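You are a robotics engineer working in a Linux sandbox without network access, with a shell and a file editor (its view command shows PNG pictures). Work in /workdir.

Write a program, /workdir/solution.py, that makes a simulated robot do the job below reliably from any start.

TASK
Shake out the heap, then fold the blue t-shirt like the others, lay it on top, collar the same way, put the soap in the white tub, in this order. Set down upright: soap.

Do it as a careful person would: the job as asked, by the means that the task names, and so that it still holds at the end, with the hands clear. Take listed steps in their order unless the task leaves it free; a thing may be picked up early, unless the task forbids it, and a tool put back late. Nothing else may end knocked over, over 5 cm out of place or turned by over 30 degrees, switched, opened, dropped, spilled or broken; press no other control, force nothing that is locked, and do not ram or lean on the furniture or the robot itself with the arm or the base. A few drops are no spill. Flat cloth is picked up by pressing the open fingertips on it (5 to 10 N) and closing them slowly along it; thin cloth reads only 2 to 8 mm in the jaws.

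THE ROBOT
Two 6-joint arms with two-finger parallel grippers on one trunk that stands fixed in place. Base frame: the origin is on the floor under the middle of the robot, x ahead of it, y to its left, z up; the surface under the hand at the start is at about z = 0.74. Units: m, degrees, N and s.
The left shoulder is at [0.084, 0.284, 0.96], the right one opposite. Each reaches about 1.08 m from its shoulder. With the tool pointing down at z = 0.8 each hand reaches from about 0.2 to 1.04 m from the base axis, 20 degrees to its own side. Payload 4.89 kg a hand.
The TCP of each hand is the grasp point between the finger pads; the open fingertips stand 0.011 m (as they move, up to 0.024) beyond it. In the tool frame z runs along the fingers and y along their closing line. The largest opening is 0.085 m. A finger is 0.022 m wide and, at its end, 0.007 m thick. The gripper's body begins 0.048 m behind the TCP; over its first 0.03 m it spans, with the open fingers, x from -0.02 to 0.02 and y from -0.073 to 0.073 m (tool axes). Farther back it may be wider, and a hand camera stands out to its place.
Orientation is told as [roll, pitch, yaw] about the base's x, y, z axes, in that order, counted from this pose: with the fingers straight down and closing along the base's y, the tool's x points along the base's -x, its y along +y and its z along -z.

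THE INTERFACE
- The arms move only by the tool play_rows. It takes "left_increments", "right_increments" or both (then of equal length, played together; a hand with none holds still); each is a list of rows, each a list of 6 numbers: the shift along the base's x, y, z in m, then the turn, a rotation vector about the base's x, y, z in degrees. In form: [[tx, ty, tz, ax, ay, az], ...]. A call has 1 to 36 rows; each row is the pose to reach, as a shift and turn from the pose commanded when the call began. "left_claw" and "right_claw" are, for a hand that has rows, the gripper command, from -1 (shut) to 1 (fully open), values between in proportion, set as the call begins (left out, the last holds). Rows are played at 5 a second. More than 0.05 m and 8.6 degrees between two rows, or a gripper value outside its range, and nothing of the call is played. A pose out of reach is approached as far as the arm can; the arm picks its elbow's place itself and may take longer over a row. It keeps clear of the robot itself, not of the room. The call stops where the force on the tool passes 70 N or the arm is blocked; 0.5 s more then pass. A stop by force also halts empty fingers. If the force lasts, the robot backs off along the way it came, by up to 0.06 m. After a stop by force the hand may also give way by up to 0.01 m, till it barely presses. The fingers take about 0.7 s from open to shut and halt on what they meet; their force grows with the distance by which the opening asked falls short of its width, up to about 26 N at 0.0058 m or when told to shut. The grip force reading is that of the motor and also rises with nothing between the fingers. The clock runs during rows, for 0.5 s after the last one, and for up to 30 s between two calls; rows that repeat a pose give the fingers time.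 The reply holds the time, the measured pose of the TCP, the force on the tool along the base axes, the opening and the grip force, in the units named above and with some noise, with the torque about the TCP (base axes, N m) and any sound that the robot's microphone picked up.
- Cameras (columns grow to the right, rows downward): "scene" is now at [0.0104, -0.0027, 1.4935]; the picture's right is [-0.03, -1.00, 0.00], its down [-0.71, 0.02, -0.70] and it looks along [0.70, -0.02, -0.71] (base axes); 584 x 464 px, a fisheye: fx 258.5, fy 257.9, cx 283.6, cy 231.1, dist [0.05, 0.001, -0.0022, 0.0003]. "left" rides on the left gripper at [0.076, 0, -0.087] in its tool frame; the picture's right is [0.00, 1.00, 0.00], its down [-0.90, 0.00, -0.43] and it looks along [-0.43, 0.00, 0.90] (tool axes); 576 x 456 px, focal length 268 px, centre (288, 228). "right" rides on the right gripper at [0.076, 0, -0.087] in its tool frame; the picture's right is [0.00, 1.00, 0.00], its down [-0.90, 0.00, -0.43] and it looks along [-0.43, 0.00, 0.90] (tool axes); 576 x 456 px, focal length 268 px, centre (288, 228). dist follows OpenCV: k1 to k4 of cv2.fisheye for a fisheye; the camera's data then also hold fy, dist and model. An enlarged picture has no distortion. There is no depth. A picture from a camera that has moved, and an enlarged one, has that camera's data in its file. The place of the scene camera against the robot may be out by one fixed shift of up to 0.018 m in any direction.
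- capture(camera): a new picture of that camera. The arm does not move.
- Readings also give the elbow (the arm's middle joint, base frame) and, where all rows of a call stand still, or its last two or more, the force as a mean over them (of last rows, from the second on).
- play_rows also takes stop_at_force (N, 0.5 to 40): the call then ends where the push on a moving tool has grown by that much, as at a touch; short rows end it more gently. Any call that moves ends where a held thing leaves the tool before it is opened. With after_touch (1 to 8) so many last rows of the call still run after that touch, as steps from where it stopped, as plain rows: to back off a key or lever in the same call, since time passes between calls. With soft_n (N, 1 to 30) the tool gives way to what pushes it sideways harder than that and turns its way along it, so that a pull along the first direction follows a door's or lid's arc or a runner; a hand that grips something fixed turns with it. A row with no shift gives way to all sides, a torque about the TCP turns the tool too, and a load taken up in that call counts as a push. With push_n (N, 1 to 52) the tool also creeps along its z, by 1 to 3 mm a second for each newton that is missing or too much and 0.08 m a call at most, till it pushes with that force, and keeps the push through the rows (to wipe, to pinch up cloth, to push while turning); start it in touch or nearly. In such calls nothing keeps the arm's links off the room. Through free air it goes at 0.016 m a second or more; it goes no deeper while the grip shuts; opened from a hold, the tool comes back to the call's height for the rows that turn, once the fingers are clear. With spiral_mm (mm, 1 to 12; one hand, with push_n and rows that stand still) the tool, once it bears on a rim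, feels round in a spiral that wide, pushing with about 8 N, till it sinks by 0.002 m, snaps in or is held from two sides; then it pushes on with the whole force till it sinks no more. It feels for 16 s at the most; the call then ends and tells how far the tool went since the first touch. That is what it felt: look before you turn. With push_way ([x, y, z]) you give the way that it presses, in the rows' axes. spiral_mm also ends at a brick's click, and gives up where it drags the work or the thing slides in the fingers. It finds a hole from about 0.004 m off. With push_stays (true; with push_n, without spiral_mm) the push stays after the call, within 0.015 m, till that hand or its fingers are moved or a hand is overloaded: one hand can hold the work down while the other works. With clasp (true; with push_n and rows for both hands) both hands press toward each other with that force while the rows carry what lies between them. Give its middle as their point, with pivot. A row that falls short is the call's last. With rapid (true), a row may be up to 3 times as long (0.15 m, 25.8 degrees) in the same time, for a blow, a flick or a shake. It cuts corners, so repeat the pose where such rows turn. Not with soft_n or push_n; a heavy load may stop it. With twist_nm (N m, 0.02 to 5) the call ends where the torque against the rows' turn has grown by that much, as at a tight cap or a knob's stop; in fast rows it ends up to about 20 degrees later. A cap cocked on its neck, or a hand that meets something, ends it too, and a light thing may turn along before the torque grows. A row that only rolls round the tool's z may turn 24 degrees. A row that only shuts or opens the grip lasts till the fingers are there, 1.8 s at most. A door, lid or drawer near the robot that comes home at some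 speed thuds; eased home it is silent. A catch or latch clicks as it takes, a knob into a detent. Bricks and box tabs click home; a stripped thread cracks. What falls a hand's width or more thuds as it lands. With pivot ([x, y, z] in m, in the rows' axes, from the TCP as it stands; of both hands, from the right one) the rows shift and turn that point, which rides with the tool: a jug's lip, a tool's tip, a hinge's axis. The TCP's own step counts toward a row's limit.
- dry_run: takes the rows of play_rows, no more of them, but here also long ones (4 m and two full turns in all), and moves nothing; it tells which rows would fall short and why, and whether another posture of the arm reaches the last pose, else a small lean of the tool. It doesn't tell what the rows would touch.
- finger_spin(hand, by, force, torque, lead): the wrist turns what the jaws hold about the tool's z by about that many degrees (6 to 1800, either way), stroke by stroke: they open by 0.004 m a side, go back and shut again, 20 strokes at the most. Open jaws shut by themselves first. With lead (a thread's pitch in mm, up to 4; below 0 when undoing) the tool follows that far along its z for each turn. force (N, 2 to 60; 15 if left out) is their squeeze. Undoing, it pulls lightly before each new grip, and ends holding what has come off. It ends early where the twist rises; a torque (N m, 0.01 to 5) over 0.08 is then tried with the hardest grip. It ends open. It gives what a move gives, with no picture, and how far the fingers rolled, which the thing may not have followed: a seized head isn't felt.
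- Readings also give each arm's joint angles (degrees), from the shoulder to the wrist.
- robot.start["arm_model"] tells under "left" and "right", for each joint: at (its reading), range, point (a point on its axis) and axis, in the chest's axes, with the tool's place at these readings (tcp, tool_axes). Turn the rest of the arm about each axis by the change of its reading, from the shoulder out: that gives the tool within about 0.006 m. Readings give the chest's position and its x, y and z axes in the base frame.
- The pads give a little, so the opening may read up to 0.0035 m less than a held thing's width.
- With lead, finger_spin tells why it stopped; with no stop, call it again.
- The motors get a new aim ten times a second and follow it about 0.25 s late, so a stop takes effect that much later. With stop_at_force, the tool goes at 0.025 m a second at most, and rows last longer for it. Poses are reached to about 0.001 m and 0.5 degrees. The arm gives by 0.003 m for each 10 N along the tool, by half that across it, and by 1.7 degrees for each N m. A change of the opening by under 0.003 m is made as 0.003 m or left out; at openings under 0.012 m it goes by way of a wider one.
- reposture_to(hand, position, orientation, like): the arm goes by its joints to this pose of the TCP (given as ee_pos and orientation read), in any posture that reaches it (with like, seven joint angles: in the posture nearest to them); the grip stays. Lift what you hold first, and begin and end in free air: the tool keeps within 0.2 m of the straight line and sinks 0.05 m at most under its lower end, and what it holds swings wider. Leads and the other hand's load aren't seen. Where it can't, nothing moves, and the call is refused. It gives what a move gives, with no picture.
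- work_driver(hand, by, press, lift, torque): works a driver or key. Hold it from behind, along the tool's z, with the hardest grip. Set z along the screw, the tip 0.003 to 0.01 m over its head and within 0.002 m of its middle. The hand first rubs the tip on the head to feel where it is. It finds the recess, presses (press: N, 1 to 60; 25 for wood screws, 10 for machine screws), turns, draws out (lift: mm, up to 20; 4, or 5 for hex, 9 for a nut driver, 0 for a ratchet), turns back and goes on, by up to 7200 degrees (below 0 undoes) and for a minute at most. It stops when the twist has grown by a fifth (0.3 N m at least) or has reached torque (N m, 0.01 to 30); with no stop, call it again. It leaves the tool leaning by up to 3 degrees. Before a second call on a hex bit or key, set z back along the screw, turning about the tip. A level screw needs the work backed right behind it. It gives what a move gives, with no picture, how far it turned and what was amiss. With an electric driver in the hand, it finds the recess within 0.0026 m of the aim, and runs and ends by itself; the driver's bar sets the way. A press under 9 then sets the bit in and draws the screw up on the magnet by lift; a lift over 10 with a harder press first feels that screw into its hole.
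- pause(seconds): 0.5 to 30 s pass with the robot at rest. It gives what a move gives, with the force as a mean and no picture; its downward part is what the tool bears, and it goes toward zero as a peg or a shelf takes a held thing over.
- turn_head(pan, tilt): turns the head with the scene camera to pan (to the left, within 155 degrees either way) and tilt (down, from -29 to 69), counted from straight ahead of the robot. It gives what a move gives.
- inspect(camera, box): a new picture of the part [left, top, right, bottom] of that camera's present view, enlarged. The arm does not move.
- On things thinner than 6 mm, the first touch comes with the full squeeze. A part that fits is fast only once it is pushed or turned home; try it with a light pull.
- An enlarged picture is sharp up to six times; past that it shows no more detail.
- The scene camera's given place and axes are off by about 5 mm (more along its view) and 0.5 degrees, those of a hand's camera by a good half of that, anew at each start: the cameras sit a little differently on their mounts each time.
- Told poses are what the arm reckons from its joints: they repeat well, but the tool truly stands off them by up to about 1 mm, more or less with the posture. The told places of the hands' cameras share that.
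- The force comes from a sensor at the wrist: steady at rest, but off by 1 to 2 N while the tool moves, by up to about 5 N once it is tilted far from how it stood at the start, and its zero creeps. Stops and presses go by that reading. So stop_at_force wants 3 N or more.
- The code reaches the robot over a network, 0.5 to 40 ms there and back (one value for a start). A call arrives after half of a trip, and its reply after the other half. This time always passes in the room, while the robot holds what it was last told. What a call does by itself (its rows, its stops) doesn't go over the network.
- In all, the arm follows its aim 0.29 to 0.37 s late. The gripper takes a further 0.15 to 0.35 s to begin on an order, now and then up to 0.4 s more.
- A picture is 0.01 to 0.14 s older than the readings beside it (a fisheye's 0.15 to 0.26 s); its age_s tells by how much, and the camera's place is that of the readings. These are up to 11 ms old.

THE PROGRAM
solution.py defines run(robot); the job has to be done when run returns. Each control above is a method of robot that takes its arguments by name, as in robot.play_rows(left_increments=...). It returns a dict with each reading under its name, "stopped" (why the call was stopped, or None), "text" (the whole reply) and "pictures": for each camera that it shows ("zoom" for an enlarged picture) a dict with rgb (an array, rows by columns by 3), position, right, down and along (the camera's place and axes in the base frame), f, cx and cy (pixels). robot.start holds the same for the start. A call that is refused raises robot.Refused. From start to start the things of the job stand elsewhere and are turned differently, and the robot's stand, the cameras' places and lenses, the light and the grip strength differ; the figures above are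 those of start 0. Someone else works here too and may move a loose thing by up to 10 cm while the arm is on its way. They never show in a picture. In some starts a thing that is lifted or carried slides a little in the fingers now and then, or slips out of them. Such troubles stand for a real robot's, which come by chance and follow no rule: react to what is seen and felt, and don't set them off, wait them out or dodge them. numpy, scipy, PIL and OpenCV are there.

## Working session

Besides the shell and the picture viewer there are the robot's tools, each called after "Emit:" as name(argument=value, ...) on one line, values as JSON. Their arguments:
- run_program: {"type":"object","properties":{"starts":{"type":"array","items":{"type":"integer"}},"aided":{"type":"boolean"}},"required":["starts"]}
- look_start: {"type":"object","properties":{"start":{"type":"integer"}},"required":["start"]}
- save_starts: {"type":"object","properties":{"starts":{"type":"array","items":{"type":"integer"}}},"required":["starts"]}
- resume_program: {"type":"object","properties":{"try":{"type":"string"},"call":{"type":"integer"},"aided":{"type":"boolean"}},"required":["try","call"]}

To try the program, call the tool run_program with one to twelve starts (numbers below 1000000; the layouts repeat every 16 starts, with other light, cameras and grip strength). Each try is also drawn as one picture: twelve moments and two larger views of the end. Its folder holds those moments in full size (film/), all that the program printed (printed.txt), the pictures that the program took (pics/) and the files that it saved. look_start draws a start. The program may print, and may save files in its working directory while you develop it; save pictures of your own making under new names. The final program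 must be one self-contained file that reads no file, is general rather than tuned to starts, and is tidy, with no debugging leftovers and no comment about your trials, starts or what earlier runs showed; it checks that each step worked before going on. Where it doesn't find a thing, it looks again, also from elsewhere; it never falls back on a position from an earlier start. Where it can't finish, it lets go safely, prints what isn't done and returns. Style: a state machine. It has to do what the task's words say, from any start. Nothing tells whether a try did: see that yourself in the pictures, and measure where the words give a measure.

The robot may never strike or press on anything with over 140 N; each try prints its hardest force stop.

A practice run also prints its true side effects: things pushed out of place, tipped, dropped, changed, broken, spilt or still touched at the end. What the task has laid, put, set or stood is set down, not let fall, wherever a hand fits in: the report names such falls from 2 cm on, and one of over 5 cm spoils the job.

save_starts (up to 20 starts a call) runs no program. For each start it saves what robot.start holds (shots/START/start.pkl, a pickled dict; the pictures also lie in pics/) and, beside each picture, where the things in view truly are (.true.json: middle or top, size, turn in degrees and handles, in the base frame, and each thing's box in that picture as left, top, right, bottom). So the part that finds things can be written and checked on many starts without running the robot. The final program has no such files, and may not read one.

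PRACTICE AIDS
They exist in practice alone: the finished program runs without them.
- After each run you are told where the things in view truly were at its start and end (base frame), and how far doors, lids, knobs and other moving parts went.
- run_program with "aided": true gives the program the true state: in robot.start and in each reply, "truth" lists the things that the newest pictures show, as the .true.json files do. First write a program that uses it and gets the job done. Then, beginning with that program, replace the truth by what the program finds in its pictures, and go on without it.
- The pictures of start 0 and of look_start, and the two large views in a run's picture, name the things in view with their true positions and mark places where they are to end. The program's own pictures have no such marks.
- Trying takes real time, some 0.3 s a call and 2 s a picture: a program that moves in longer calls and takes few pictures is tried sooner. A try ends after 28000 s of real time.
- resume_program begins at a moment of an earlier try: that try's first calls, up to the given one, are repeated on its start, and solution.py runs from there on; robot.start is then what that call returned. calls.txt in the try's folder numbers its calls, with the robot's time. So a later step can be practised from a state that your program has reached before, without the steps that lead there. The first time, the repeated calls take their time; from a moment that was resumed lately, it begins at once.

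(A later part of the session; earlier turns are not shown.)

```bash
cd /workdir; for s in 4 7; do echo == $s; cut -c1-260 runs/018_start$s/log.txt; done; for s in 1 11 12 13; do echo == $s; grep -v '^  #' runs/018_start$s/log.txt | grep -v PIC | cut -c1-200; done
```

```text
== 4
STATE survey t0 real 0 call 0
  #1 t2 l(0.480 0.700 0.400|-90 -0 -0) F-0,0,0 o85.2 r(0.479 -0.700 0.400|90 -0 0) F0,-0,-0 o85.2
  #4 t6 l(0.753 0.408 0.460|-90 0 0) F0,0,0 o85.2 r(0.696 -0.348 0.420|90 0 -0) F0,0,0 o85.2
  #7 t8 l(0.700 0.077 0.461|-90 0 -0) F-0,0,1 o85.2 r(0.696 -0.348 0.420|90 0 0) F0,0,0 o85.2
PIC v01_heap call 10 ([[0.828, 0.005, 0.742], [0.752, -0.013, 0.741], [0.73, 0.108, 0.741], [0.808, -0.063, 0.743]], [0.656, 0.063, 0.741], 0.17, 0.868)
  lane 0.013 collars [(16.1, False), (19.8, False)] ends 0.244 frame False tub [ 0.704 -0.358] soap [0.947 0.277]
STATE draw t8 real 7 call 10
  #11 t11 l(0.671 0.062 0.011|-38 -0 0) F0,-0,1 o45.2 r(0.705 -0.338 0.420|90 0 -0) F-0,-0,-1 o45.2
  #12 t12 l(0.671 0.062 0.004|-38 0 0) F0,0,2 o45.6
  #13 t15 l(0.671 0.061 0.004|-39 0 -0) F-0,0,7 o6.5
  #14 t17 l(0.660 0.013 0.576|-38 13 -8) F1,-1,-1 o6.0
  #15 t19 l(0.660 0.012 0.581|-38 14 -9) F1,0,-0 o6.0
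  #16 t25 l(1.045 0.078 0.025|-39 30 -11) F1,0,1 o5.6
  #17 t27 l(1.045 0.078 0.025|-39 30 -11) F2,0,1 o44.9
  #18 t29 l(0.701 0.083 0.460|-90 -0 -0) F0,0,0 o84.8 r(0.705 -0.338 0.420|90 0 0) F0,0,-0 o85.2
PIC v02_draw call 21 ([[0.675, 0.039, 0.742], [0.835, -0.003, 0.756], [1.026, 0.123, 0.764], [0.836, 0.051, 0.756]], [1.041, 0.085, 0.774], 0.37, 0.796)
  lane 0.013 collars [(11.3, False), (13.1, False)] ends 0.434 frame False tub [ 0.704 -0.358] soap [0.947 0.277]
STATE draw t29 real 140 call 21
  #22 t33 l(0.702 0.037 0.011|7 -0 0) F0,0,1 o44.9 r(0.704 -0.338 0.420|90 0 0) F0,-0,0 o45.2
  #23 t34 l(0.702 0.037 0.003|7 -0 0) F0,0,1 o44.9
  #24 t40 l(0.703 0.038 0.002|7 0 0) F0,1,8 o4.1
  #25 t42 l(0.659 0.012 0.577|7 13 -9) F1,-0,-1 o4.1
  #26 t44 l(0.660 0.012 0.580|7 13 -9) F1,0,-0 o4.1
  #27 t50 l(1.045 0.079 0.026|7 30 -11) F1,0,0 o3.6
  #28 t52 l(1.045 0.078 0.026|7 30 -11) F1,0,1 o44.9
  #29 t54 l(0.700 0.082 0.459|-90 0 -0) F0,0,0 o84.8 r(0.704 -0.338 0.420|90 0 -0) F0,-0,0 o85.2
PIC v03_draw call 32 ([[1.051, 0.059, 0.773], [0.747, 0.093, 0.755], [0.507, 0.077, 0.766], [0.66, 0.022, 0.745]], [0.588, -0.054, 0.743], 0.38, 0.774)
  lane 0.013 collars [(16.4, False), (16.4, False)] ends 0.566 frame False tub [ 0.704 -0.358] soap [0.947 0.277]
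STATE stretch t54 real 255 call 32
  #33 t58 l(1.050 0.060 0.026|-40 40 -8) F1,0,1 o44.9 r(0.520 0.109 0.012|-43 -11 10) F-0,0,1 o45.2
  #34 t60 l(1.056 0.060 0.019|-41 40 -8) F2,0,1 o44.9 r(0.519 0.110 0.005|-43 -11 10) F-0,1,2 o45.2
  #35 t65 l(1.066 0.057 0.011|-40 40 -8) F-0,0,6 o2.4 r(0.521 0.111 0.005|-43 -11 11) F4,-4,8 o5.3 the left upper arm leant on something, up to 34 N hardest press of base, trunk or arm so far: 34 N
  #36 t66 l(1.067 0.057 0.080|-40 43 -9) F1,0,1 o2.4 r(0.519 0.112 0.036|-43 -11 10) F0,0,1 o5.3 right hand out of reach, approached as far as the arm can: row 1 (row 1: the arm would meet the other arm; short by 0.043 m and 0.0 degrees) the left upper arm lea
stretch: a move ended early: out of reach
STATE recover t66 real 309 call 36
  #37 t67 l(1.067 0.057 0.126|-40 43 -9) F1,-0,0 o2.4 r(0.519 0.111 0.098|-43 -11 10) F1,0,-0 o5.3 right hand out of reach, approached as far as the arm can: row 2 (row 2: the arm would meet the other arm; short by 0.014 m and 0.0 degrees) hardest press of bas
recover: a move ended early: out of reach
STATE recover t67 real 316 call 37
  #38 t68 l(1.067 0.057 0.138|-40 43 -9) F0,0,0 o2.4 r(0.519 0.111 0.099|-43 -11 10) F1,0,-0 o5.3 right hand out of reach, approached as far as the arm can: row 1 (row 1: the arm would meet the other arm; short by 0.025 m and 0.0 degrees) hardest press of base
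recover: a move ended early: out of reach
STATE recover t68 real 321 call 38
  #39 t69 l(1.067 0.057 0.144|-40 43 -9) F1,0,0 o2.4 r(0.519 0.111 0.104|-43 -11 10) F0,0,-0 o5.3 right hand out of reach, approached as far as the arm can: row 1 (row 1: the arm would meet the other arm; short by 0.02 m and 0.0 degrees) hardest press of base,
recover: a move ended early: out of reach
STATE recover t69 real 326 call 39
  #40 t69 l(1.067 0.057 0.150|-40 43 -9) F1,-0,0 o2.4 r(0.519 0.111 0.107|-43 -11 10) F0,-0,-1 o5.3 right hand out of reach, approached as far as the arm can: row 1 (row 1: the arm would meet the other arm; short by 0.043 m and 0.0 degrees) hardest press of ba
recover: a move ended early: out of reach
STATE recover t69 real 330 call 40
  #41 t70 l(1.067 0.057 0.151|-40 45 -9) F1,0,0 o2.4 r(0.519 0.111 0.110|-43 -11 10) F0,0,-0 o5.3 right hand out of reach, approached as far as the arm can: row 1 (row 1: the arm would meet the other arm; short by 0.04 m and 0.0 degrees) hardest press of base,
recover: a move ended early: out of reach
STATE recover t70 real 334 call 41
  #42 t71 l(1.067 0.057 0.151|-40 45 -9) F1,-0,0 o2.4 r(0.519 0.111 0.122|-43 -11 10) F1,1,-0 o5.3 right hand out of reach, approached as far as the arm can: row 1 (row 1: the arm would meet the other arm; short by 0.028 m and 0.0 degrees) hardest press of bas
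recover: a move ended early: out of reach
STATE recover t71 real 339 call 42
  #43 t72 l(1.067 0.057 0.151|-40 45 -9) F1,0,0 o2.4 r(0.519 0.111 0.121|-43 -11 10) F1,1,-0 o5.3 right hand out of reach, approached as far as the arm can: row 1 (row 1: the arm would meet the other arm; short by 0.028 m and 0.0 degrees) hardest press of base
recover: a move ended early: out of reach
STATE recover t72 real 344 call 43
  #44 t73 l(1.067 0.057 0.150|-40 45 -9) F1,0,0 o2.4 r(0.519 0.111 0.121|-43 -11 10) F1,1,-0 o5.3 right hand out of reach, approached as far as the arm can: row 1 (row 1: the arm would meet the other arm; short by 0.029 m and 0.0 degrees) hardest press of base
recover: a move ended early: out of reach
STATE recover t73 real 348 call 44
  #45 t74 l(1.067 0.057 0.150|-40 45 -9) F1,-0,0 o2.4 r(0.519 0.111 0.121|-43 -11 10) F1,1,-0 o5.3 right hand out of reach, approached as far as the arm can: row 1 (row 1: the arm would meet the other arm; short by 0.029 m and 0.0 degrees) hardest press of bas
recover: a move ended early: out of reach
Not done: shake out the heap, fold the shirt, lay it on the pile, put the soap in the tub
END real 352
== 7
STATE survey t0 real 0 call 0
  #1 t2 l(0.480 0.700 0.400|-90 0 -0) F-0,-0,0 o85.1 r(0.480 -0.700 0.399|90 0 -0) F-1,0,0 o85.1
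  #4 t6 l(0.617 0.551 0.459|-90 0 -0) F-0,0,0 o85.1 r(0.586 -0.208 0.420|90 -0 -0) F-1,0,-1 o85.1
  #7 t8 l(0.549 0.218 0.461|-90 -0 -0) F0,0,-0 o85.1 r(0.586 -0.209 0.420|90 -0 -0) F-1,0,-0 o85.1
PIC v01_heap call 10 ([[0.534, 0.185, 0.742], [0.61, 0.203, 0.741], [0.632, 0.082, 0.741], [0.554, 0.253, 0.743]], [0.706, 0.127, 0.741], 0.17, 0.868)
  lane 0.143 collars [(8.7, False)] ends 0.245 frame False tub [ 0.573 -0.236] soap [0.784 0.418]
STATE draw t8 real 8 call 10
  #11 t11 l(0.527 0.245 0.011|-32 -0 -0) F-0,-0,0 o45.2 r(0.573 -0.216 0.420|90 -0 -0) F1,0,-1 o45.2
  #12 t12 l(0.527 0.245 0.005|-32 -0 -0) F-0,0,2 o45.2
  #13 t16 l(0.528 0.245 0.003|-32 0 0) F0,1,8 o7.2
  #14 t18 l(0.509 0.143 0.577|-32 -0 -0) F-0,0,-1 o6.8
  #15 t20 l(0.509 0.142 0.581|-31 -0 -0) F-0,-0,-1 o6.8
  #16 t26 l(0.894 0.143 0.025|-32 -0 0) F-1,-0,0 o6.8
  #17 t27 l(0.895 0.143 0.025|-32 0 0) F-0,-0,0 o44.8
  #18 t30 l(0.549 0.212 0.460|-90 -0 -0) F-0,-0,0 o84.7 r(0.573 -0.216 0.420|90 -0 -0) F-0,0,-0 o85.1
PIC v02_draw call 21 ([[0.659, 0.139, 0.769], [0.483, 0.105, 0.752], [0.5, 0.11, 0.741], [0.907, 0.124, 0.755]], [0.706, 0.146, 0.741], 0.38, 0.797)
  lane 0.143 collars [(14.4, False), (19.6, False)] ends 0.465 frame False tub [ 0.572 -0.237] soap [0.784 0.418]
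STATE draw t30 real 129 call 21
  #22 t33 l(0.507 0.105 0.011|-2 -0 0) F-0,0,0 o44.8 r(0.573 -0.217 0.420|90 -0 -0) F-0,0,-0 o45.2
  #23 t35 l(0.507 0.104 0.004|-2 -0 -0) F-0,0,1 o44.8
  #24 t38 l(0.507 0.104 0.004|-2 0 -0) F-1,1,8 o4.2
  #25 t40 l(0.508 0.143 0.577|-2 -0 0) F-0,0,-1 o4.2
  #26 t42 l(0.510 0.142 0.580|-2 -0 -0) F0,0,-1 o4.2
  #27 t48 l(0.895 0.143 0.024|-2 -0 -0) F-1,0,-0 o4.2
  #28 t50 l(0.895 0.143 0.025|-2 -0 -0) F-1,0,0 o45.2
  #29 t52 l(0.549 0.212 0.460|-90 0 -0) F-0,-0,-0 o85.1 r(0.572 -0.217 0.420|90 -0 -0) F-0,1,0 o85.1
PIC v03_draw call 32 ([[0.621, 0.14, 0.771], [0.923, 0.157, 0.765], [0.892, 0.139, 0.759], [0.395, 0.147, 0.749]], [0.637, 0.148, 0.75], 0.36, 0.779)
  lane 0.143 collars [(8.6, True), (11.5, False)] ends 0.556 frame False tub [ 0.572 -0.237] soap [0.784 0.418]
STATE stretch t52 real 240 call 32
  gap 0.122
  #33 t56 l(0.920 0.148 0.011|11 10 2) F-1,0,0 o45.2 r(0.403 0.149 0.012|-17 -14 4) F0,2,0 o45.2
  #34 t57 l(0.922 0.148 0.003|11 10 2) F-1,0,0 o45.2 r(0.400 0.148 0.004|-17 -14 4) F-1,1,1 o45.2
  #35 t60 l(0.922 0.148 0.003|11 10 2) F-4,-1,6 o2.7 r(0.400 0.150 0.005|-17 -14 4) F1,2,6 o4.2
  gap 0.095
  #36 t61 l(0.922 0.148 0.156|11 10 2) F-1,1,-1 o2.7 r(0.400 0.149 0.106|-17 -14 4) F0,1,-1 o4.2 right hand out of reach, approached as far as the arm can: row 2 (row 2: the arm would meet the other arm; short by 0.05 m and 0.0 degrees)
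stretch: a move ended early: out of reach
STATE recover t61 real 270 call 36
  gap 0.095
  #37 t62 l(0.922 0.148 0.157|11 10 2) F-1,0,-1 o2.7 r(0.400 0.149 0.131|-17 -14 4) F0,2,-1 o4.2 right hand out of reach, approached as far as the arm can: row 1 (row 1: the arm would meet the other arm; short by 0.019 m and 0.0 degrees)
recover: a move ended early: out of reach
STATE recover t62 real 275 call 37
  gap 0.094
  #38 t63 l(0.922 0.148 0.157|11 10 2) F-1,0,-1 o2.7 r(0.400 0.149 0.131|-17 -14 4) F-0,2,-1 o4.2 right hand out of reach, approached as far as the arm can: row 1 (row 1: the arm would meet the other arm; short by 0.019 m and 0.0 degrees)
recover: a move ended early: out of reach
STATE recover t63 real 280 call 38
  gap 0.094
  #39 t64 l(0.922 0.148 0.157|11 10 2) F-1,0,-1 o2.7 r(0.400 0.149 0.131|-17 -14 4) F-0,2,-1 o4.2 right hand out of reach, approached as far as the arm can: row 1 (row 1: the arm would meet the other arm; short by 0.019 m and 0.0 degrees)
recover: a move ended early: out of reach
STATE recover t64 real 285 call 39
  gap 0.094
  #40 t64 l(0.922 0.148 0.157|11 10 2) F-1,0,-1 o2.7 r(0.400 0.149 0.131|-17 -14 4) F0,2,-1 o4.2 right hand out of reach, approached as far as the arm can: row 1 (row 1: the arm would meet the other arm; short by 0.019 m and 0.0 degrees)
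recover: a move ended early: out of reach
STATE recover t64 real 289 call 40
  gap 0.094
  #41 t65 l(0.922 0.148 0.157|11 10 2) F-1,0,-1 o2.7 r(0.400 0.149 0.131|-17 -14 4) F-0,2,-1 o4.2 right hand out of reach, approached as far as the arm can: row 1 (row 1: the arm would meet the other arm; short by 0.019 m and 0.0 degrees)
recover: a move ended early: out of reach
STATE recover t65 real 294 call 41
  gap 0.094
  #42 t66 l(0.922 0.148 0.157|11 10 2) F-1,0,-1 o2.7 r(0.400 0.149 0.131|-17 -14 4) F0,2,-1 o4.2 right hand out of reach, approached as far as the arm can: row 1 (row 1: the arm would meet the other arm; short by 0.019 m and 0.0 degrees)
recover: a move ended early: out of reach
STATE recover t66 real 298 call 42
  gap 0.094
  #43 t67 l(0.922 0.148 0.157|11 10 2) F-1,0,-1 o2.7 r(0.400 0.149 0.131|-17 -14 4) F-0,2,-1 o4.2 right hand out of reach, approached as far as the arm can: row 1 (row 1: the arm would meet the other arm; short by 0.019 m and 0.0 degrees)
recover: a move ended early: out of reach
STATE recover t67 real 302 call 43
  gap 0.094
  #44 t68 l(0.922 0.148 0.157|11 10 2) F-1,0,-1 o2.7 r(0.400 0.149 0.131|-17 -14 4) F-0,2,-1 o4.2 right hand out of reach, approached as far as the arm can: row 1 (row 1: the arm would meet the other arm; short by 0.019 m and 0.0 degrees)
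recover: a move ended early: out of reach
STATE recover t68 real 306 call 44
  gap 0.094
  #45 t69 l(0.922 0.148 0.157|11 10 2) F-1,0,-1 o2.7 r(0.400 0.149 0.131|-17 -14 4) F-0,2,-1 o4.2 right hand out of reach, approached as far as the arm can: row 1 (row 1: the arm would meet the other arm; short by 0.019 m and 0.0 degrees)
recover: a move ended early: out of reach
Not done: shake out the heap, fold the shirt, lay it on the pile, put the soap in the tub
END real 311
== 1
STATE survey t0 real 0 call 0
  lane 0.075 collars [(8.4, False), (15.5, False)] ends 0.243 frame False tub [ 0.529 -0.331] soap [0.775 0.435]
STATE draw t8 real 7 call 10
  lane 0.078 collars [(12.0, False), (12.8, False)] ends 0.456 frame False tub [ 0.529 -0.33 ] soap [0.775 0.435]
STATE draw t29 real 126 call 21
  lane 0.078 collars [(6.9, False), (12.4, False)] ends 0.594 frame False tub [ 0.529 -0.33 ] soap [0.775 0.435]
STATE stretch t50 real 212 call 32
  gap 0.126
stretch: a move ended early: out of reach
STATE recover t53 real 214 call 33
  gap 0.130
  lane 0.078 collars [(6.1, False), (12.4, False)] ends 0.595 frame False tub [ 0.529 -0.33 ] soap [0.775 0.435]
STATE spread t57 real 219 call 37
  gap 0.137
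  lane 0.078 collars [(13.7, False), (14.5, False)] ends 0.506 frame False tub [ 0.529 -0.33 ] soap [0.775 0.435]
STATE draw t83 real 357 call 50
  lane 0.078 collars [(17.4, False), (18.4, False)] ends 0.574 frame False tub [ 0.529 -0.33 ] soap [0.775 0.435]
STATE stretch t105 real 437 call 61
  lane 0.078 collars [(1.0, False), (9.5, False)] ends 0.517 frame False tub [ 0.529 -0.33 ] soap [0.775 0.435]
STATE draw t128 real 553 call 72
  lane 0.078 collars [(13.0, False), (18.3, False)] ends 0.566 frame False tub [ 0.529 -0.33 ] soap [0.775 0.435]
STATE stretch t151 real 653 call 83
  gap 0.111
  gap 0.103
  lane 0.078 collars [(13.1, False)] ends 0.476 frame False tub [ 0.529 -0.33 ] soap [0.775 0.435]
STATE draw t174 real 751 call 94
  lane 0.078 collars [(8.1, False), (15.7, False)] ends 0.533 frame False tub [ 0.53 -0.33] soap [0.775 0.435]
STATE stretch t197 real 866 call 105
  lane 0.078 collars [(1.2, False), (7.2, False)] ends 0.488 frame False tub [ 0.529 -0.33 ] soap [0.775 0.435]
STATE draw t223 real 1004 call 116
  lane 0.078 collars [(17.5, False), (18.3, False)] ends 0.544 frame False tub [ 0.529 -0.33 ] soap [0.775 0.435]
STATE stretch t245 real 1105 call 127
  gap 0.118
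  gap 0.114
  lane 0.078 collars [(0.9, True), (10.4, True)] ends 0.499 frame False tub [ 0.529 -0.33 ] soap [0.775 0.435]
STATE spread t271 real 1220 call 138
  lane 0.078 collars [(13.0, False), (13.2, False)] ends 0.478 frame False tub [ 0.53 -0.33] soap [0.775 0.435]
STATE draw t296 real 1363 call 151
  lane 0.078 collars [(9.9, False), (14.2, False)] ends 0.539 frame False tub [ 0.529 -0.33 ] soap [0.775 0.435]
STATE stretch t321 real 1472 call 162
stretch: a move ended early: out of reach
STATE recover t333 real 1526 call 166
recover: a move ended early: out of reach
STATE recover t334 real 1531 call 167
recover: a move ended early: out of reach
STATE recover t335 real 1537 call 168
recover: a move ended early: out of reach
STATE recover t336 real 1542 call 169
recover: a move ended early: out of reach
STATE recover t337 real 1547 call 170
recover: a move ended early: out of reach
STATE recover t338 real 1552 call 171
recover: a move ended early: out of reach
STATE recover t339 real 1556 call 172
recover: a move ended early: out of reach
STATE recover t340 real 1560 call 173
recover: a move ended early: out of reach
Not done: shake out the heap, fold the shirt, lay it on the pile, put the soap in the tub
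END real 1564
== 11
STATE survey t0 real 0 call 0
  lane 0.218 collars [(9.8, False)] ends 0.245 frame False tub [ 0.538 -0.212] soap [0.778 0.559]
STATE draw t8 real 8 call 10
  lane 0.218 collars [(15.2, False), (18.1, False)] ends 0.463 frame False tub [ 0.537 -0.212] soap [0.778 0.559]
STATE draw t32 real 141 call 21
  lane 0.218 collars [(8.6, False), (14.4, False)] ends 0.567 frame False tub [ 0.537 -0.212] soap [0.778 0.559]
STATE stretch t57 real 246 call 32
  gap 0.105
stretch: a move ended early: out of reach
STATE recover t60 real 249 call 33
  gap 0.115
  lane 0.218 collars [(9.0, False), (14.4, False)] ends 0.567 frame False tub [ 0.537 -0.212] soap [0.778 0.559]
STATE draw t63 real 253 call 37
  lane 0.218 collars [(15.0, True), (18.7, False)] ends 0.545 frame False tub [ 0.537 -0.212] soap [0.778 0.559]
STATE stretch t84 real 329 call 48
  gap 0.104
stretch: a move ended early: out of reach
STATE recover t87 real 330 call 49
  gap 0.138
  lane 0.218 collars [(14.8, True), (18.3, False)] ends 0.545 frame False tub [ 0.538 -0.212] soap [0.778 0.559]
STATE draw t90 real 334 call 53
  lane 0.218 collars [(16.3, False), (18.4, False)] ends 0.548 frame False tub [ 0.538 -0.212] soap [0.778 0.559]
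STATE stretch t112 real 422 call 64
  gap 0.106
stretch: a move ended early: out of reach
STATE recover t115 real 424 call 65
  gap 0.122
  lane 0.218 collars [(16.1, False), (18.2, False)] ends 0.547 frame False tub [ 0.537 -0.212] soap [0.778 0.559]
STATE draw t118 real 428 call 69
  lane 0.218 collars [(17.5, False), (18.4, False)] ends 0.574 frame False tub [ 0.538 -0.212] soap [0.778 0.559]
STATE stretch t139 real 545 call 80
  gap 0.102
stretch: a move ended early: out of reach
STATE recover t142 real 547 call 81
  gap 0.119
  lane 0.218 collars [(17.2, False), (18.5, False)] ends 0.575 frame False tub [ 0.538 -0.212] soap [0.778 0.559]
STATE draw t145 real 550 call 85
  lane 0.218 collars [(12.0, False), (15.4, False)] ends 0.569 frame False tub [ 0.537 -0.212] soap [0.778 0.559]
STATE stretch t170 real 671 call 96
  gap 0.121
  gap 0.113
  lane 0.218 collars [(1.1, True), (10.4, True)] ends 0.493 frame False tub [ 0.538 -0.212] soap [0.778 0.559]
STATE spread t194 real 775 call 107
  lane 0.218 collars [(4.7, False), (7.0, False)] ends 0.541 frame True tub [ 0.537 -0.212] soap [0.778 0.559]
STATE spread t222 real 919 call 120
  lane 0.218 collars [(4.1, False), (10.1, False)] ends 0.544 frame True tub [ 0.537 -0.212] soap [0.778 0.559]
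STATE spread t250 real 1074 call 133
  lane 0.218 collars [(10.2, False), (12.2, False)] ends 0.552 frame True tub [ 0.538 -0.212] soap [0.778 0.559]
STATE draw t276 real 1202 call 146
  lane 0.218 collars [(14.0, False), (16.9, False)] ends 0.551 frame False tub [ 0.537 -0.212] soap [0.778 0.559]
STATE stretch t298 real 1294 call 157
  gap 0.108
stretch: a move ended early: out of reach
STATE recover t301 real 1296 call 158
  gap 0.125
  lane 0.218 collars [(14.4, False), (15.5, False)] ends 0.551 frame False tub [ 0.537 -0.212] soap [0.778 0.559]
STATE draw t304 real 1300 call 162
  lane 0.218 collars [(10.8, False), (16.7, False)] ends 0.554 frame False tub [ 0.537 -0.212] soap [0.778 0.559]
STATE stretch t326 real 1392 call 173
  gap 0.117
stretch: a move ended early: stopped in row 8 (left hand): the arm was blocked (arm near the other arm); the commanded pose is now the measured one
STATE recover t329 real 1397 call 174
  lane 0.218 collars [(10.8, False), (16.2, False)] ends 0.552 frame False tub [ 0.537 -0.212] soap [0.778 0.559]
STATE draw t332 real 1404 call 178
  lane 0.218 collars [(13.8, False), (15.7, False)] ends 0.589 frame False tub [ 0.537 -0.212] soap [0.778 0.559]
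STATE stretch t358 real 1512 call 189
  gap 0.093
stretch: a move ended early: out of reach
STATE recover t361 real 1515 call 190
  gap 0.106
  lane 0.218 collars [(13.7, False), (15.7, False)] ends 0.589 frame False tub [ 0.537 -0.212] soap [0.778 0.559]
STATE draw t365 real 1519 call 194
  lane 0.218 collars [(12.6, False), (15.4, False)] ends 0.571 frame False tub [ 0.537 -0.212] soap [0.778 0.559]
STATE stretch t387 real 1638 call 205
  gap 0.095
stretch: a move ended early: out of reach
STATE recover t391 real 1640 call 206
  gap 0.117
  lane 0.218 collars [(13.0, False), (18.7, False)] ends 0.571 frame False tub [ 0.538 -0.212] soap [0.778 0.559]
STATE draw t394 real 1644 call 210
  lane 0.218 collars [(14.5, False), (17.9, False)] ends 0.576 frame False tub [ 0.537 -0.212] soap [0.778 0.559]
STATE stretch t419 real 1740 call 221
  gap 0.091
stretch: a move ended early: out of reach
STATE recover t423 real 1742 call 222
  gap 0.106
  lane 0.218 collars [(14.9, False), (17.8, False)] ends 0.577 frame False tub [ 0.538 -0.212] soap [0.778 0.559]
STATE draw t426 real 1746 call 226
  lane 0.218 collars [(15.9, False), (17.1, False)] ends 0.571 frame False tub [ 0.538 -0.212] soap [0.778 0.559]
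STATE stretch t448 real 1830 call 237
  gap 0.122
stretch: a move ended early: stopped in row 8 (left hand): the arm was blocked (arm near the other arm); the commanded pose is now the measured one
Not done: shake out the heap, fold the shirt, lay it on the pile, put the soap in the tub
END real 1832
== 12
STATE survey t0 real 0 call 0
  lane 0.093 collars [(8.7, False)] ends 0.243 frame False tub [ 0.731 -0.306] soap [0.903 0.401]
STATE draw t8 real 8 call 10
  lane 0.093 collars [(13.8, False), (15.2, False)] ends 0.347 frame False tub [ 0.731 -0.305] soap [0.903 0.401]
STATE draw t29 real 151 call 21
  lane 0.093 collars [(15.3, True), (18.1, True)] ends 0.534 frame False tub [ 0.731 -0.305] soap [0.903 0.401]
STATE stretch t54 real 271 call 32
  lane 0.093 collars [(11.5, False), (15.7, False)] ends 0.364 frame False tub [ 0.731 -0.305] soap [0.903 0.401]
STATE draw t81 real 399 call 43
  lane 0.093 collars [(13.6, False), (18.6, False)] ends 0.469 frame False tub [ 0.731 -0.305] soap [0.903 0.401]
STATE draw t108 real 514 call 54
  lane 0.093 collars [(1.6, False), (10.9, False)] ends 0.549 frame False tub [ 0.731 -0.305] soap [0.903 0.401]
STATE spread t133 real 632 call 65
  lane 0.093 collars [(3.6, False), (11.1, False)] ends 0.529 frame True tub [ 0.731 -0.304] soap [0.903 0.401]
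STATE spread t161 real 763 call 78
spread: a hand does not hold the cloth
STATE recover t168 real 789 call 81
  lane 0.093 collars [(4.0, False), (8.5, False)] ends 0.533 frame True tub [ 0.731 -0.304] soap [0.903 0.401]
STATE spread t173 real 808 call 86
spread: a hand does not hold the cloth
STATE recover t180 real 827 call 89
  lane 0.093 collars [(4.1, False), (7.7, False)] ends 0.537 frame True tub [ 0.731 -0.304] soap [0.903 0.401]
STATE spread t184 real 845 call 94
  lane 0.093 collars [(7.5, False), (11.7, False)] ends 0.532 frame True tub [ 0.731 -0.305] soap [0.903 0.401]
STATE draw t212 real 976 call 107
  lane 0.093 collars [(12.0, False), (14.3, False)] ends 0.525 frame False tub [ 0.731 -0.305] soap [0.903 0.401]
STATE stretch t234 real 1068 call 118
  lane 0.093 collars [(13.2, False)] ends 0.401 frame False tub [ 0.731 -0.305] soap [0.903 0.401]
STATE draw t261 real 1219 call 129
  lane 0.093 collars [(18.3, False), (20.1, False)] ends 0.552 frame False tub [ 0.731 -0.305] soap [0.903 0.401]
STATE stretch t284 real 1326 call 140
stretch: the cloth cannot be reached where it should be pinched
STATE recover t284 real 1326 call 140
  lane 0.093 collars [(19.0, False), (20.1, False)] ends 0.552 frame False tub [ 0.731 -0.305] soap [0.903 0.401]
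STATE draw t286 real 1329 call 144
  lane 0.093 collars [(18.4, False), (20.3, False)] ends 0.572 frame False tub [ 0.731 -0.305] soap [0.903 0.401]
STATE stretch t308 real 1434 call 155
stretch: the cloth cannot be reached where it should be pinched
STATE recover t308 real 1434 call 155
  lane 0.093 collars [(18.4, False), (20.1, False)] ends 0.571 frame False tub [ 0.731 -0.305] soap [0.903 0.401]
STATE draw t310 real 1438 call 159
  lane 0.093 collars [(17.1, False), (18.9, False)] ends 0.575 frame False tub [ 0.731 -0.305] soap [0.903 0.401]
STATE stretch t333 real 1533 call 170
stretch: a move ended early: out of reach
STATE recover t342 real 1570 call 174
recover: a move ended early: out of reach
STATE recover t343 real 1574 call 175
recover: a move ended early: out of reach
STATE recover t344 real 1578 call 176
recover: a move ended early: out of reach
STATE recover t345 real 1582 call 177
recover: a move ended early: out of reach
STATE recover t346 real 1585 call 178
recover: a move ended early: out of reach
Not done: shake out the heap, fold the shirt, lay it on the pile, put the soap in the tub
END real 1587
== 13
STATE survey t0 real 0 call 0
  lane 0.045 collars [(7.9, False), (16.2, False)] ends 0.241 frame False tub [ 0.652 -0.355] soap [0.873 0.33 ]
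STATE draw t11 real 12 call 16
  lane 0.043 collars [(11.7, False), (11.8, False)] ends 0.485 frame False tub [ 0.652 -0.356] soap [0.873 0.33 ]
STATE draw t36 real 133 call 27
  lane 0.043 collars [(13.6, False), (16.7, False)] ends 0.554 frame False tub [ 0.653 -0.356] soap [0.873 0.33 ]
STATE stretch t58 real 220 call 38
  lane 0.045 collars [(0.9, False), (6.7, False)] ends 0.485 frame False tub [ 0.652 -0.356] soap [0.873 0.33 ]
STATE draw t84 real 341 call 49
  lane 0.045 collars [(11.2, False), (15.9, False)] ends 0.558 frame False tub [ 0.652 -0.355] soap [0.873 0.33 ]
STATE stretch t106 real 419 call 60
  lane 0.045 collars [(12.3, False)] ends 0.436 frame False tub [ 0.652 -0.355] soap [0.873 0.33 ]
STATE draw t130 real 508 call 71
  lane 0.045 collars [(18.6, False), (18.9, False)] ends 0.543 frame False tub [ 0.652 -0.355] soap [0.873 0.33 ]
STATE stretch t152 real 625 call 82
  lane 0.045 collars [(12.9, False), (13.9, False)] ends 0.452 frame False tub [ 0.653 -0.355] soap [0.873 0.33 ]
STATE draw t175 real 728 call 93
  lane 0.045 collars [(13.4, False), (14.3, False)] ends 0.529 frame False tub [ 0.652 -0.355] soap [0.873 0.33 ]
STATE stretch t201 real 848 call 104
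  lane 0.043 collars [(14.9, False), (16.0, False)] ends 0.434 frame False tub [ 0.652 -0.355] soap [0.873 0.33 ]
STATE draw t228 real 973 call 115
  lane 0.043 collars [(13.7, False), (17.3, False)] ends 0.524 frame False tub [ 0.652 -0.356] soap [0.873 0.33 ]
STATE stretch t251 real 1075 call 126
  lane 0.045 collars [(4.9, False), (11.4, False)] ends 0.427 frame False tub [ 0.652 -0.355] soap [0.873 0.33 ]
STATE draw t276 real 1210 call 137
  lane 0.043 collars [(3.4, False), (6.7, False)] ends 0.543 frame False tub [ 0.653 -0.356] soap [0.873 0.33 ]
STATE spread t299 real 1320 call 148
  lane 0.043 collars [(14.0, False), (14.6, False)] ends 0.493 frame False tub [ 0.653 -0.356] soap [0.873 0.33 ]
STATE draw t327 real 1475 call 161
  lane 0.043 collars [(13.7, False), (16.4, False)] ends 0.511 frame False tub [ 0.652 -0.356] soap [0.873 0.33 ]
STATE stretch t349 real 1555 call 172
  lane 0.043 collars [(4.1, True), (6.5, True)] ends 0.482 frame False tub [ 0.653 -0.356] soap [0.873 0.33 ]
STATE spread t375 real 1650 call 183
  lane 0.043 collars [(2.2, False), (8.0, False)] ends 0.527 frame True tub [ 0.653 -0.355] soap [0.873 0.33 ]
STATE fold_sides t399 real 1751 call 196
Not done: fold the shirt, lay it on the pile, put the soap in the tub
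END real 1751
```

```bash
cd /workdir; python3 dev/mont.py m 6 300 runs/018_start13/v*.png; cp dev/v/m.png dev/v/m13.png 2>/dev/null; cat dev/mont.py; ls dev/v | head -30
```

```text
import sys,numpy as np,glob
from PIL import Image,ImageDraw
# mont.py out cols width files...
out,cols,w=sys.argv[1],int(sys.argv[2]),int(sys.argv[3]); fs=sys.argv[4:]
ims=[Image.open(f).convert('RGB') for f in fs]
ims=[i.resize((w,int(i.height*w/i.width)),Image.LANCZOS) for i in ims]
h=max(i.height for i in ims); rows=(len(ims)+cols-1)//cols
M=Image.new('RGB',(w*cols,h*rows))
for k,(i,f) in enumerate(zip(ims,fs)):
    ImageDraw.Draw(i).text((3,3),f.split('/')[-1][:-4],fill=(255,255,0))
    M.paste(i,(k%cols*w,k//cols*h))
M.save(out)
m.png
m13.png
scenes0.png
scenes1.png
scenes2.png
scenes3.pngTraceback (most recent call last):
    format = EXTENSION[ext]
             ~~~~~~~~~^^^^^
KeyError: ''

The above exception was the direct cause of the following exception:

Traceback (most recent call last):
  File "/workdir/dev/mont.py", line 12, in <module>
    M.save(out)
    ~~~~~~^^^^^
ValueError: unknown file extension: 
```

```bash
cd /workdir; python3 dev/mont.py dev/v/m.png 6 300 runs/018_start13/v*.png; python3 dev/mont.py dev/v/m1.png 6 300 runs/018_start1/v*.png;  python3 dev/mont.py dev/v/m12.png 6 300 runs/018_start12/v*.png
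```

```text
(no output)
```

View /workdir/dev/v/m.png

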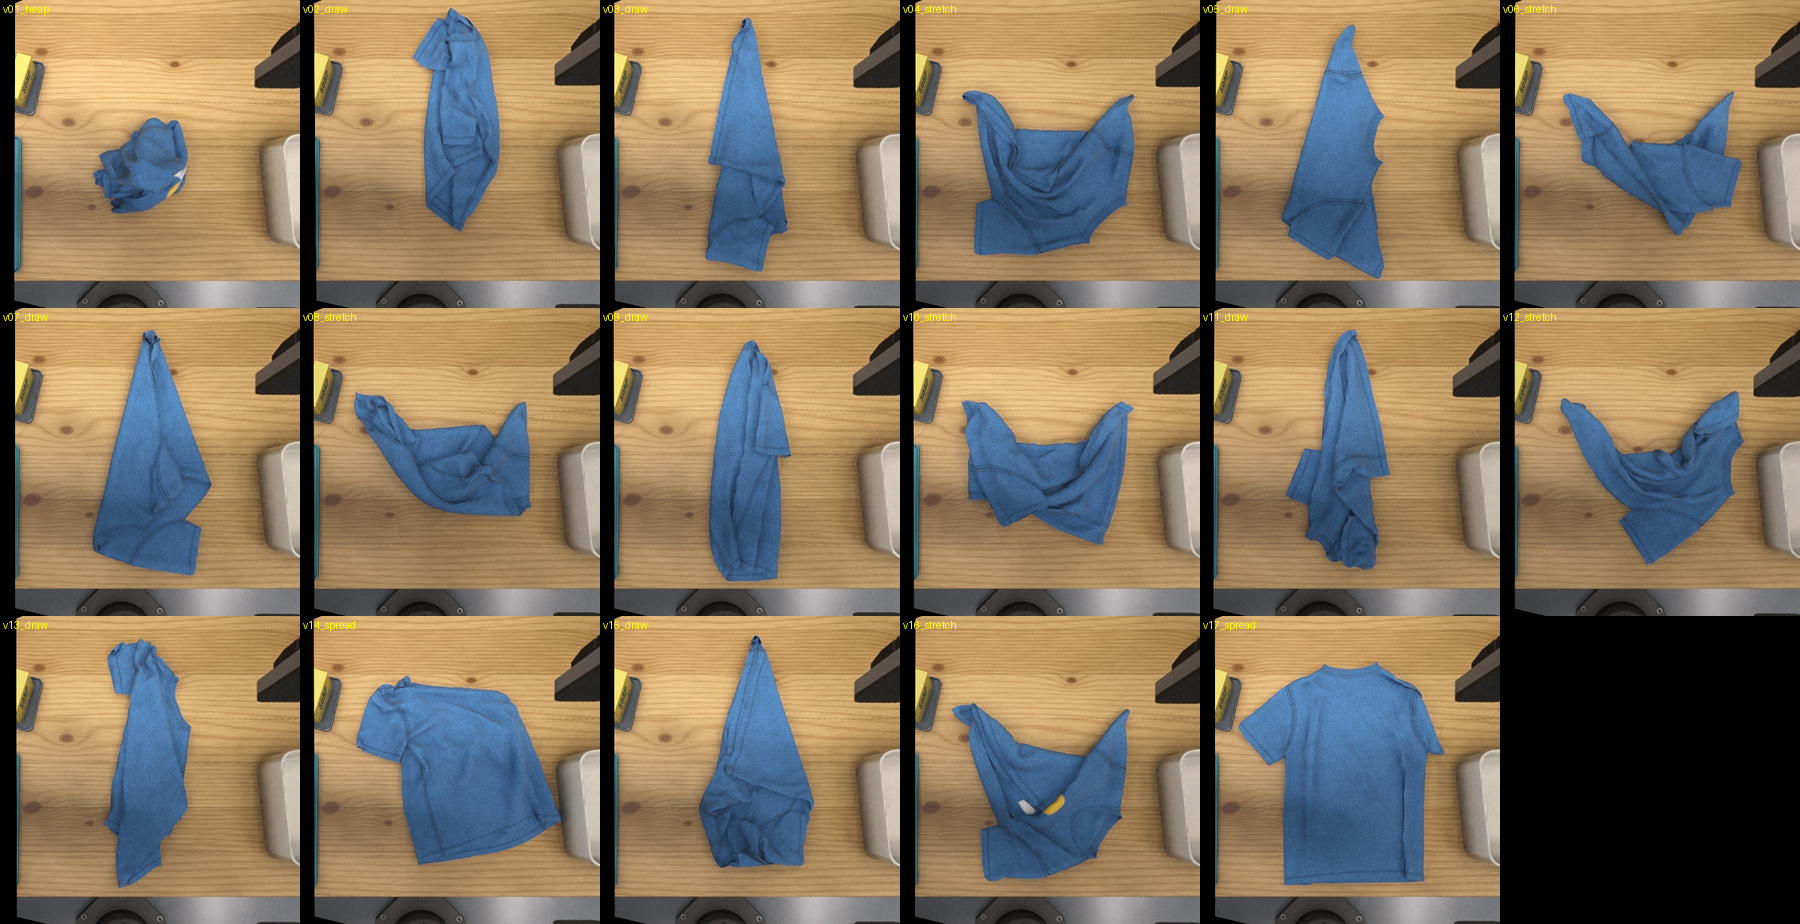

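View /workdir/dev/v/m1.png

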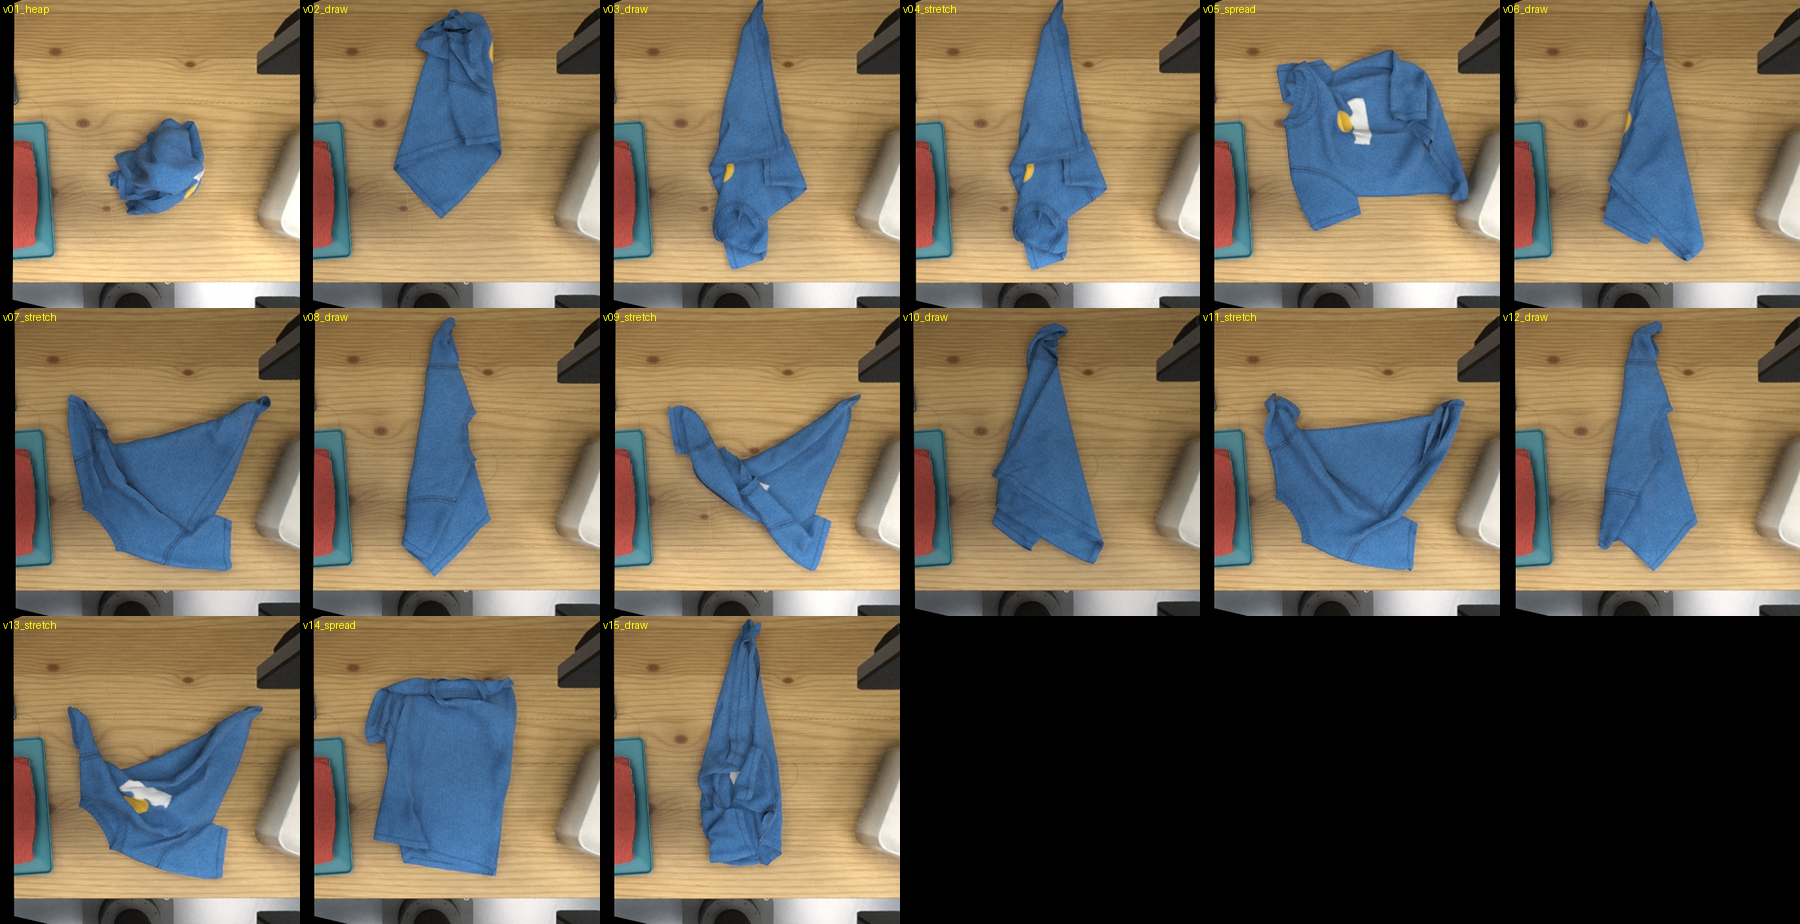

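View /workdir/dev/v/m12.png

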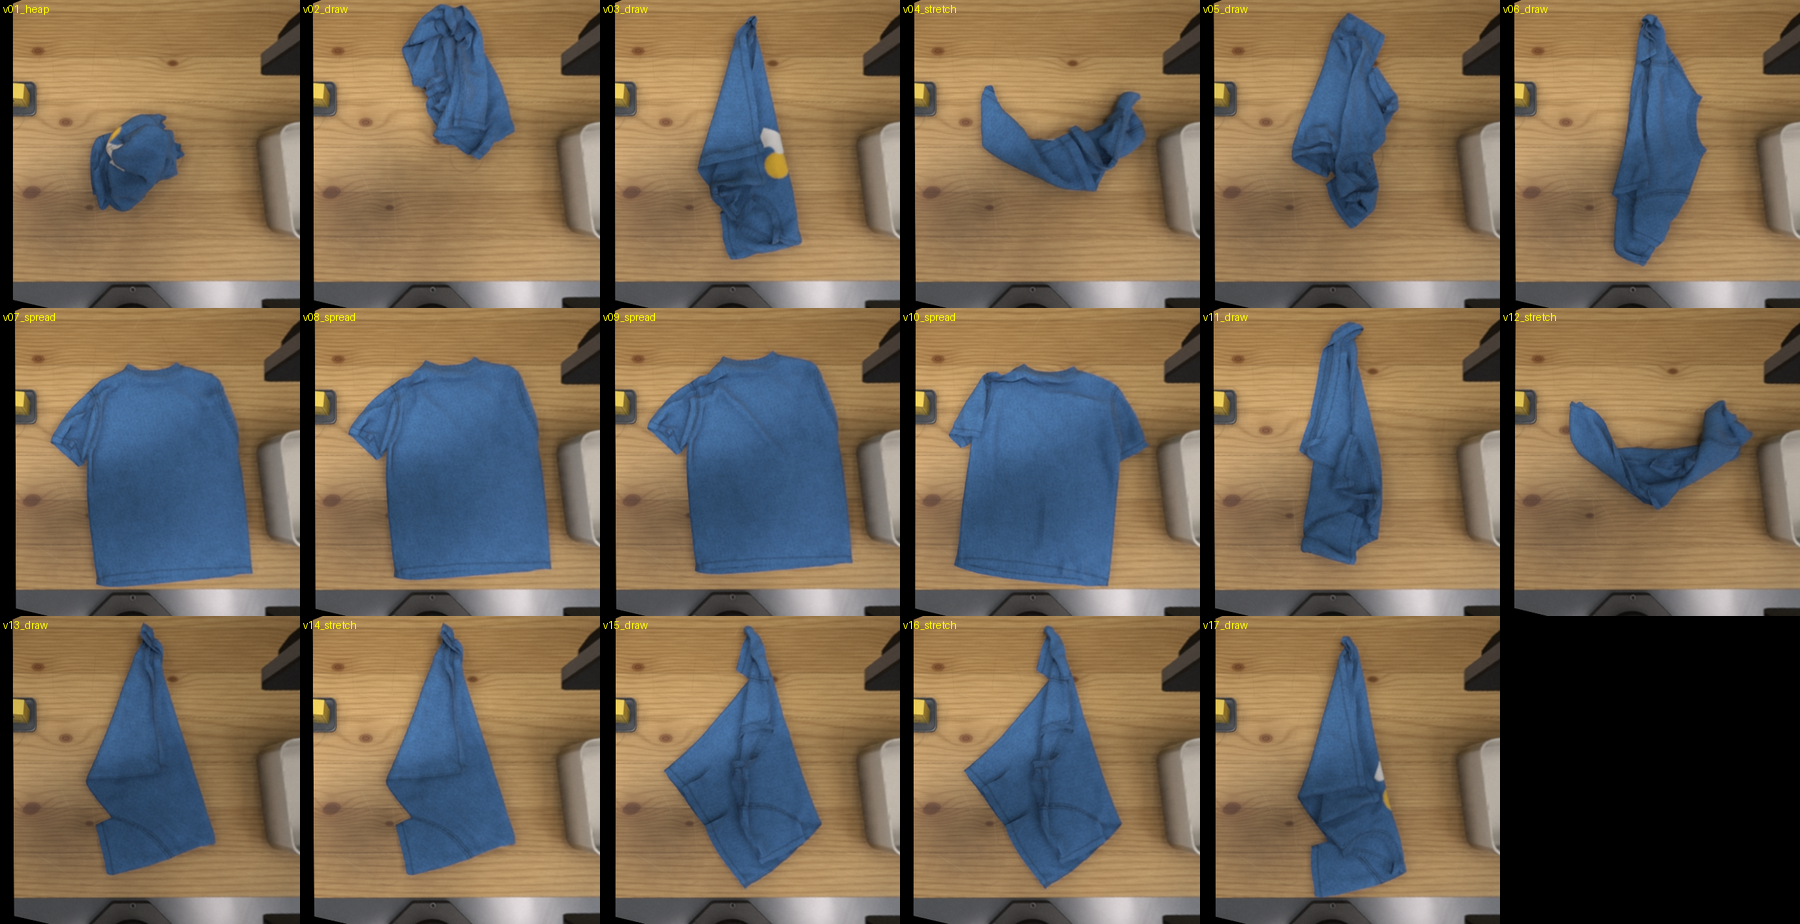

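```bash
cd /workdir; python3 dev/mont.py dev/v/m.png 8 230 $(for s in 0 1 2 3 4 5 8 9 11 12; do ls runs/009_start$s/v0[2-5]*.png; done); python3 dev/mont.py dev/v/m1.png 8 230 runs/018_start11/v*.png runs/018_start4/v*.png runs/018_start7/v*.png; grep -n "def diag" -A32 runs/009_start4/solution.py | head -80
```

```text
(no output)
```

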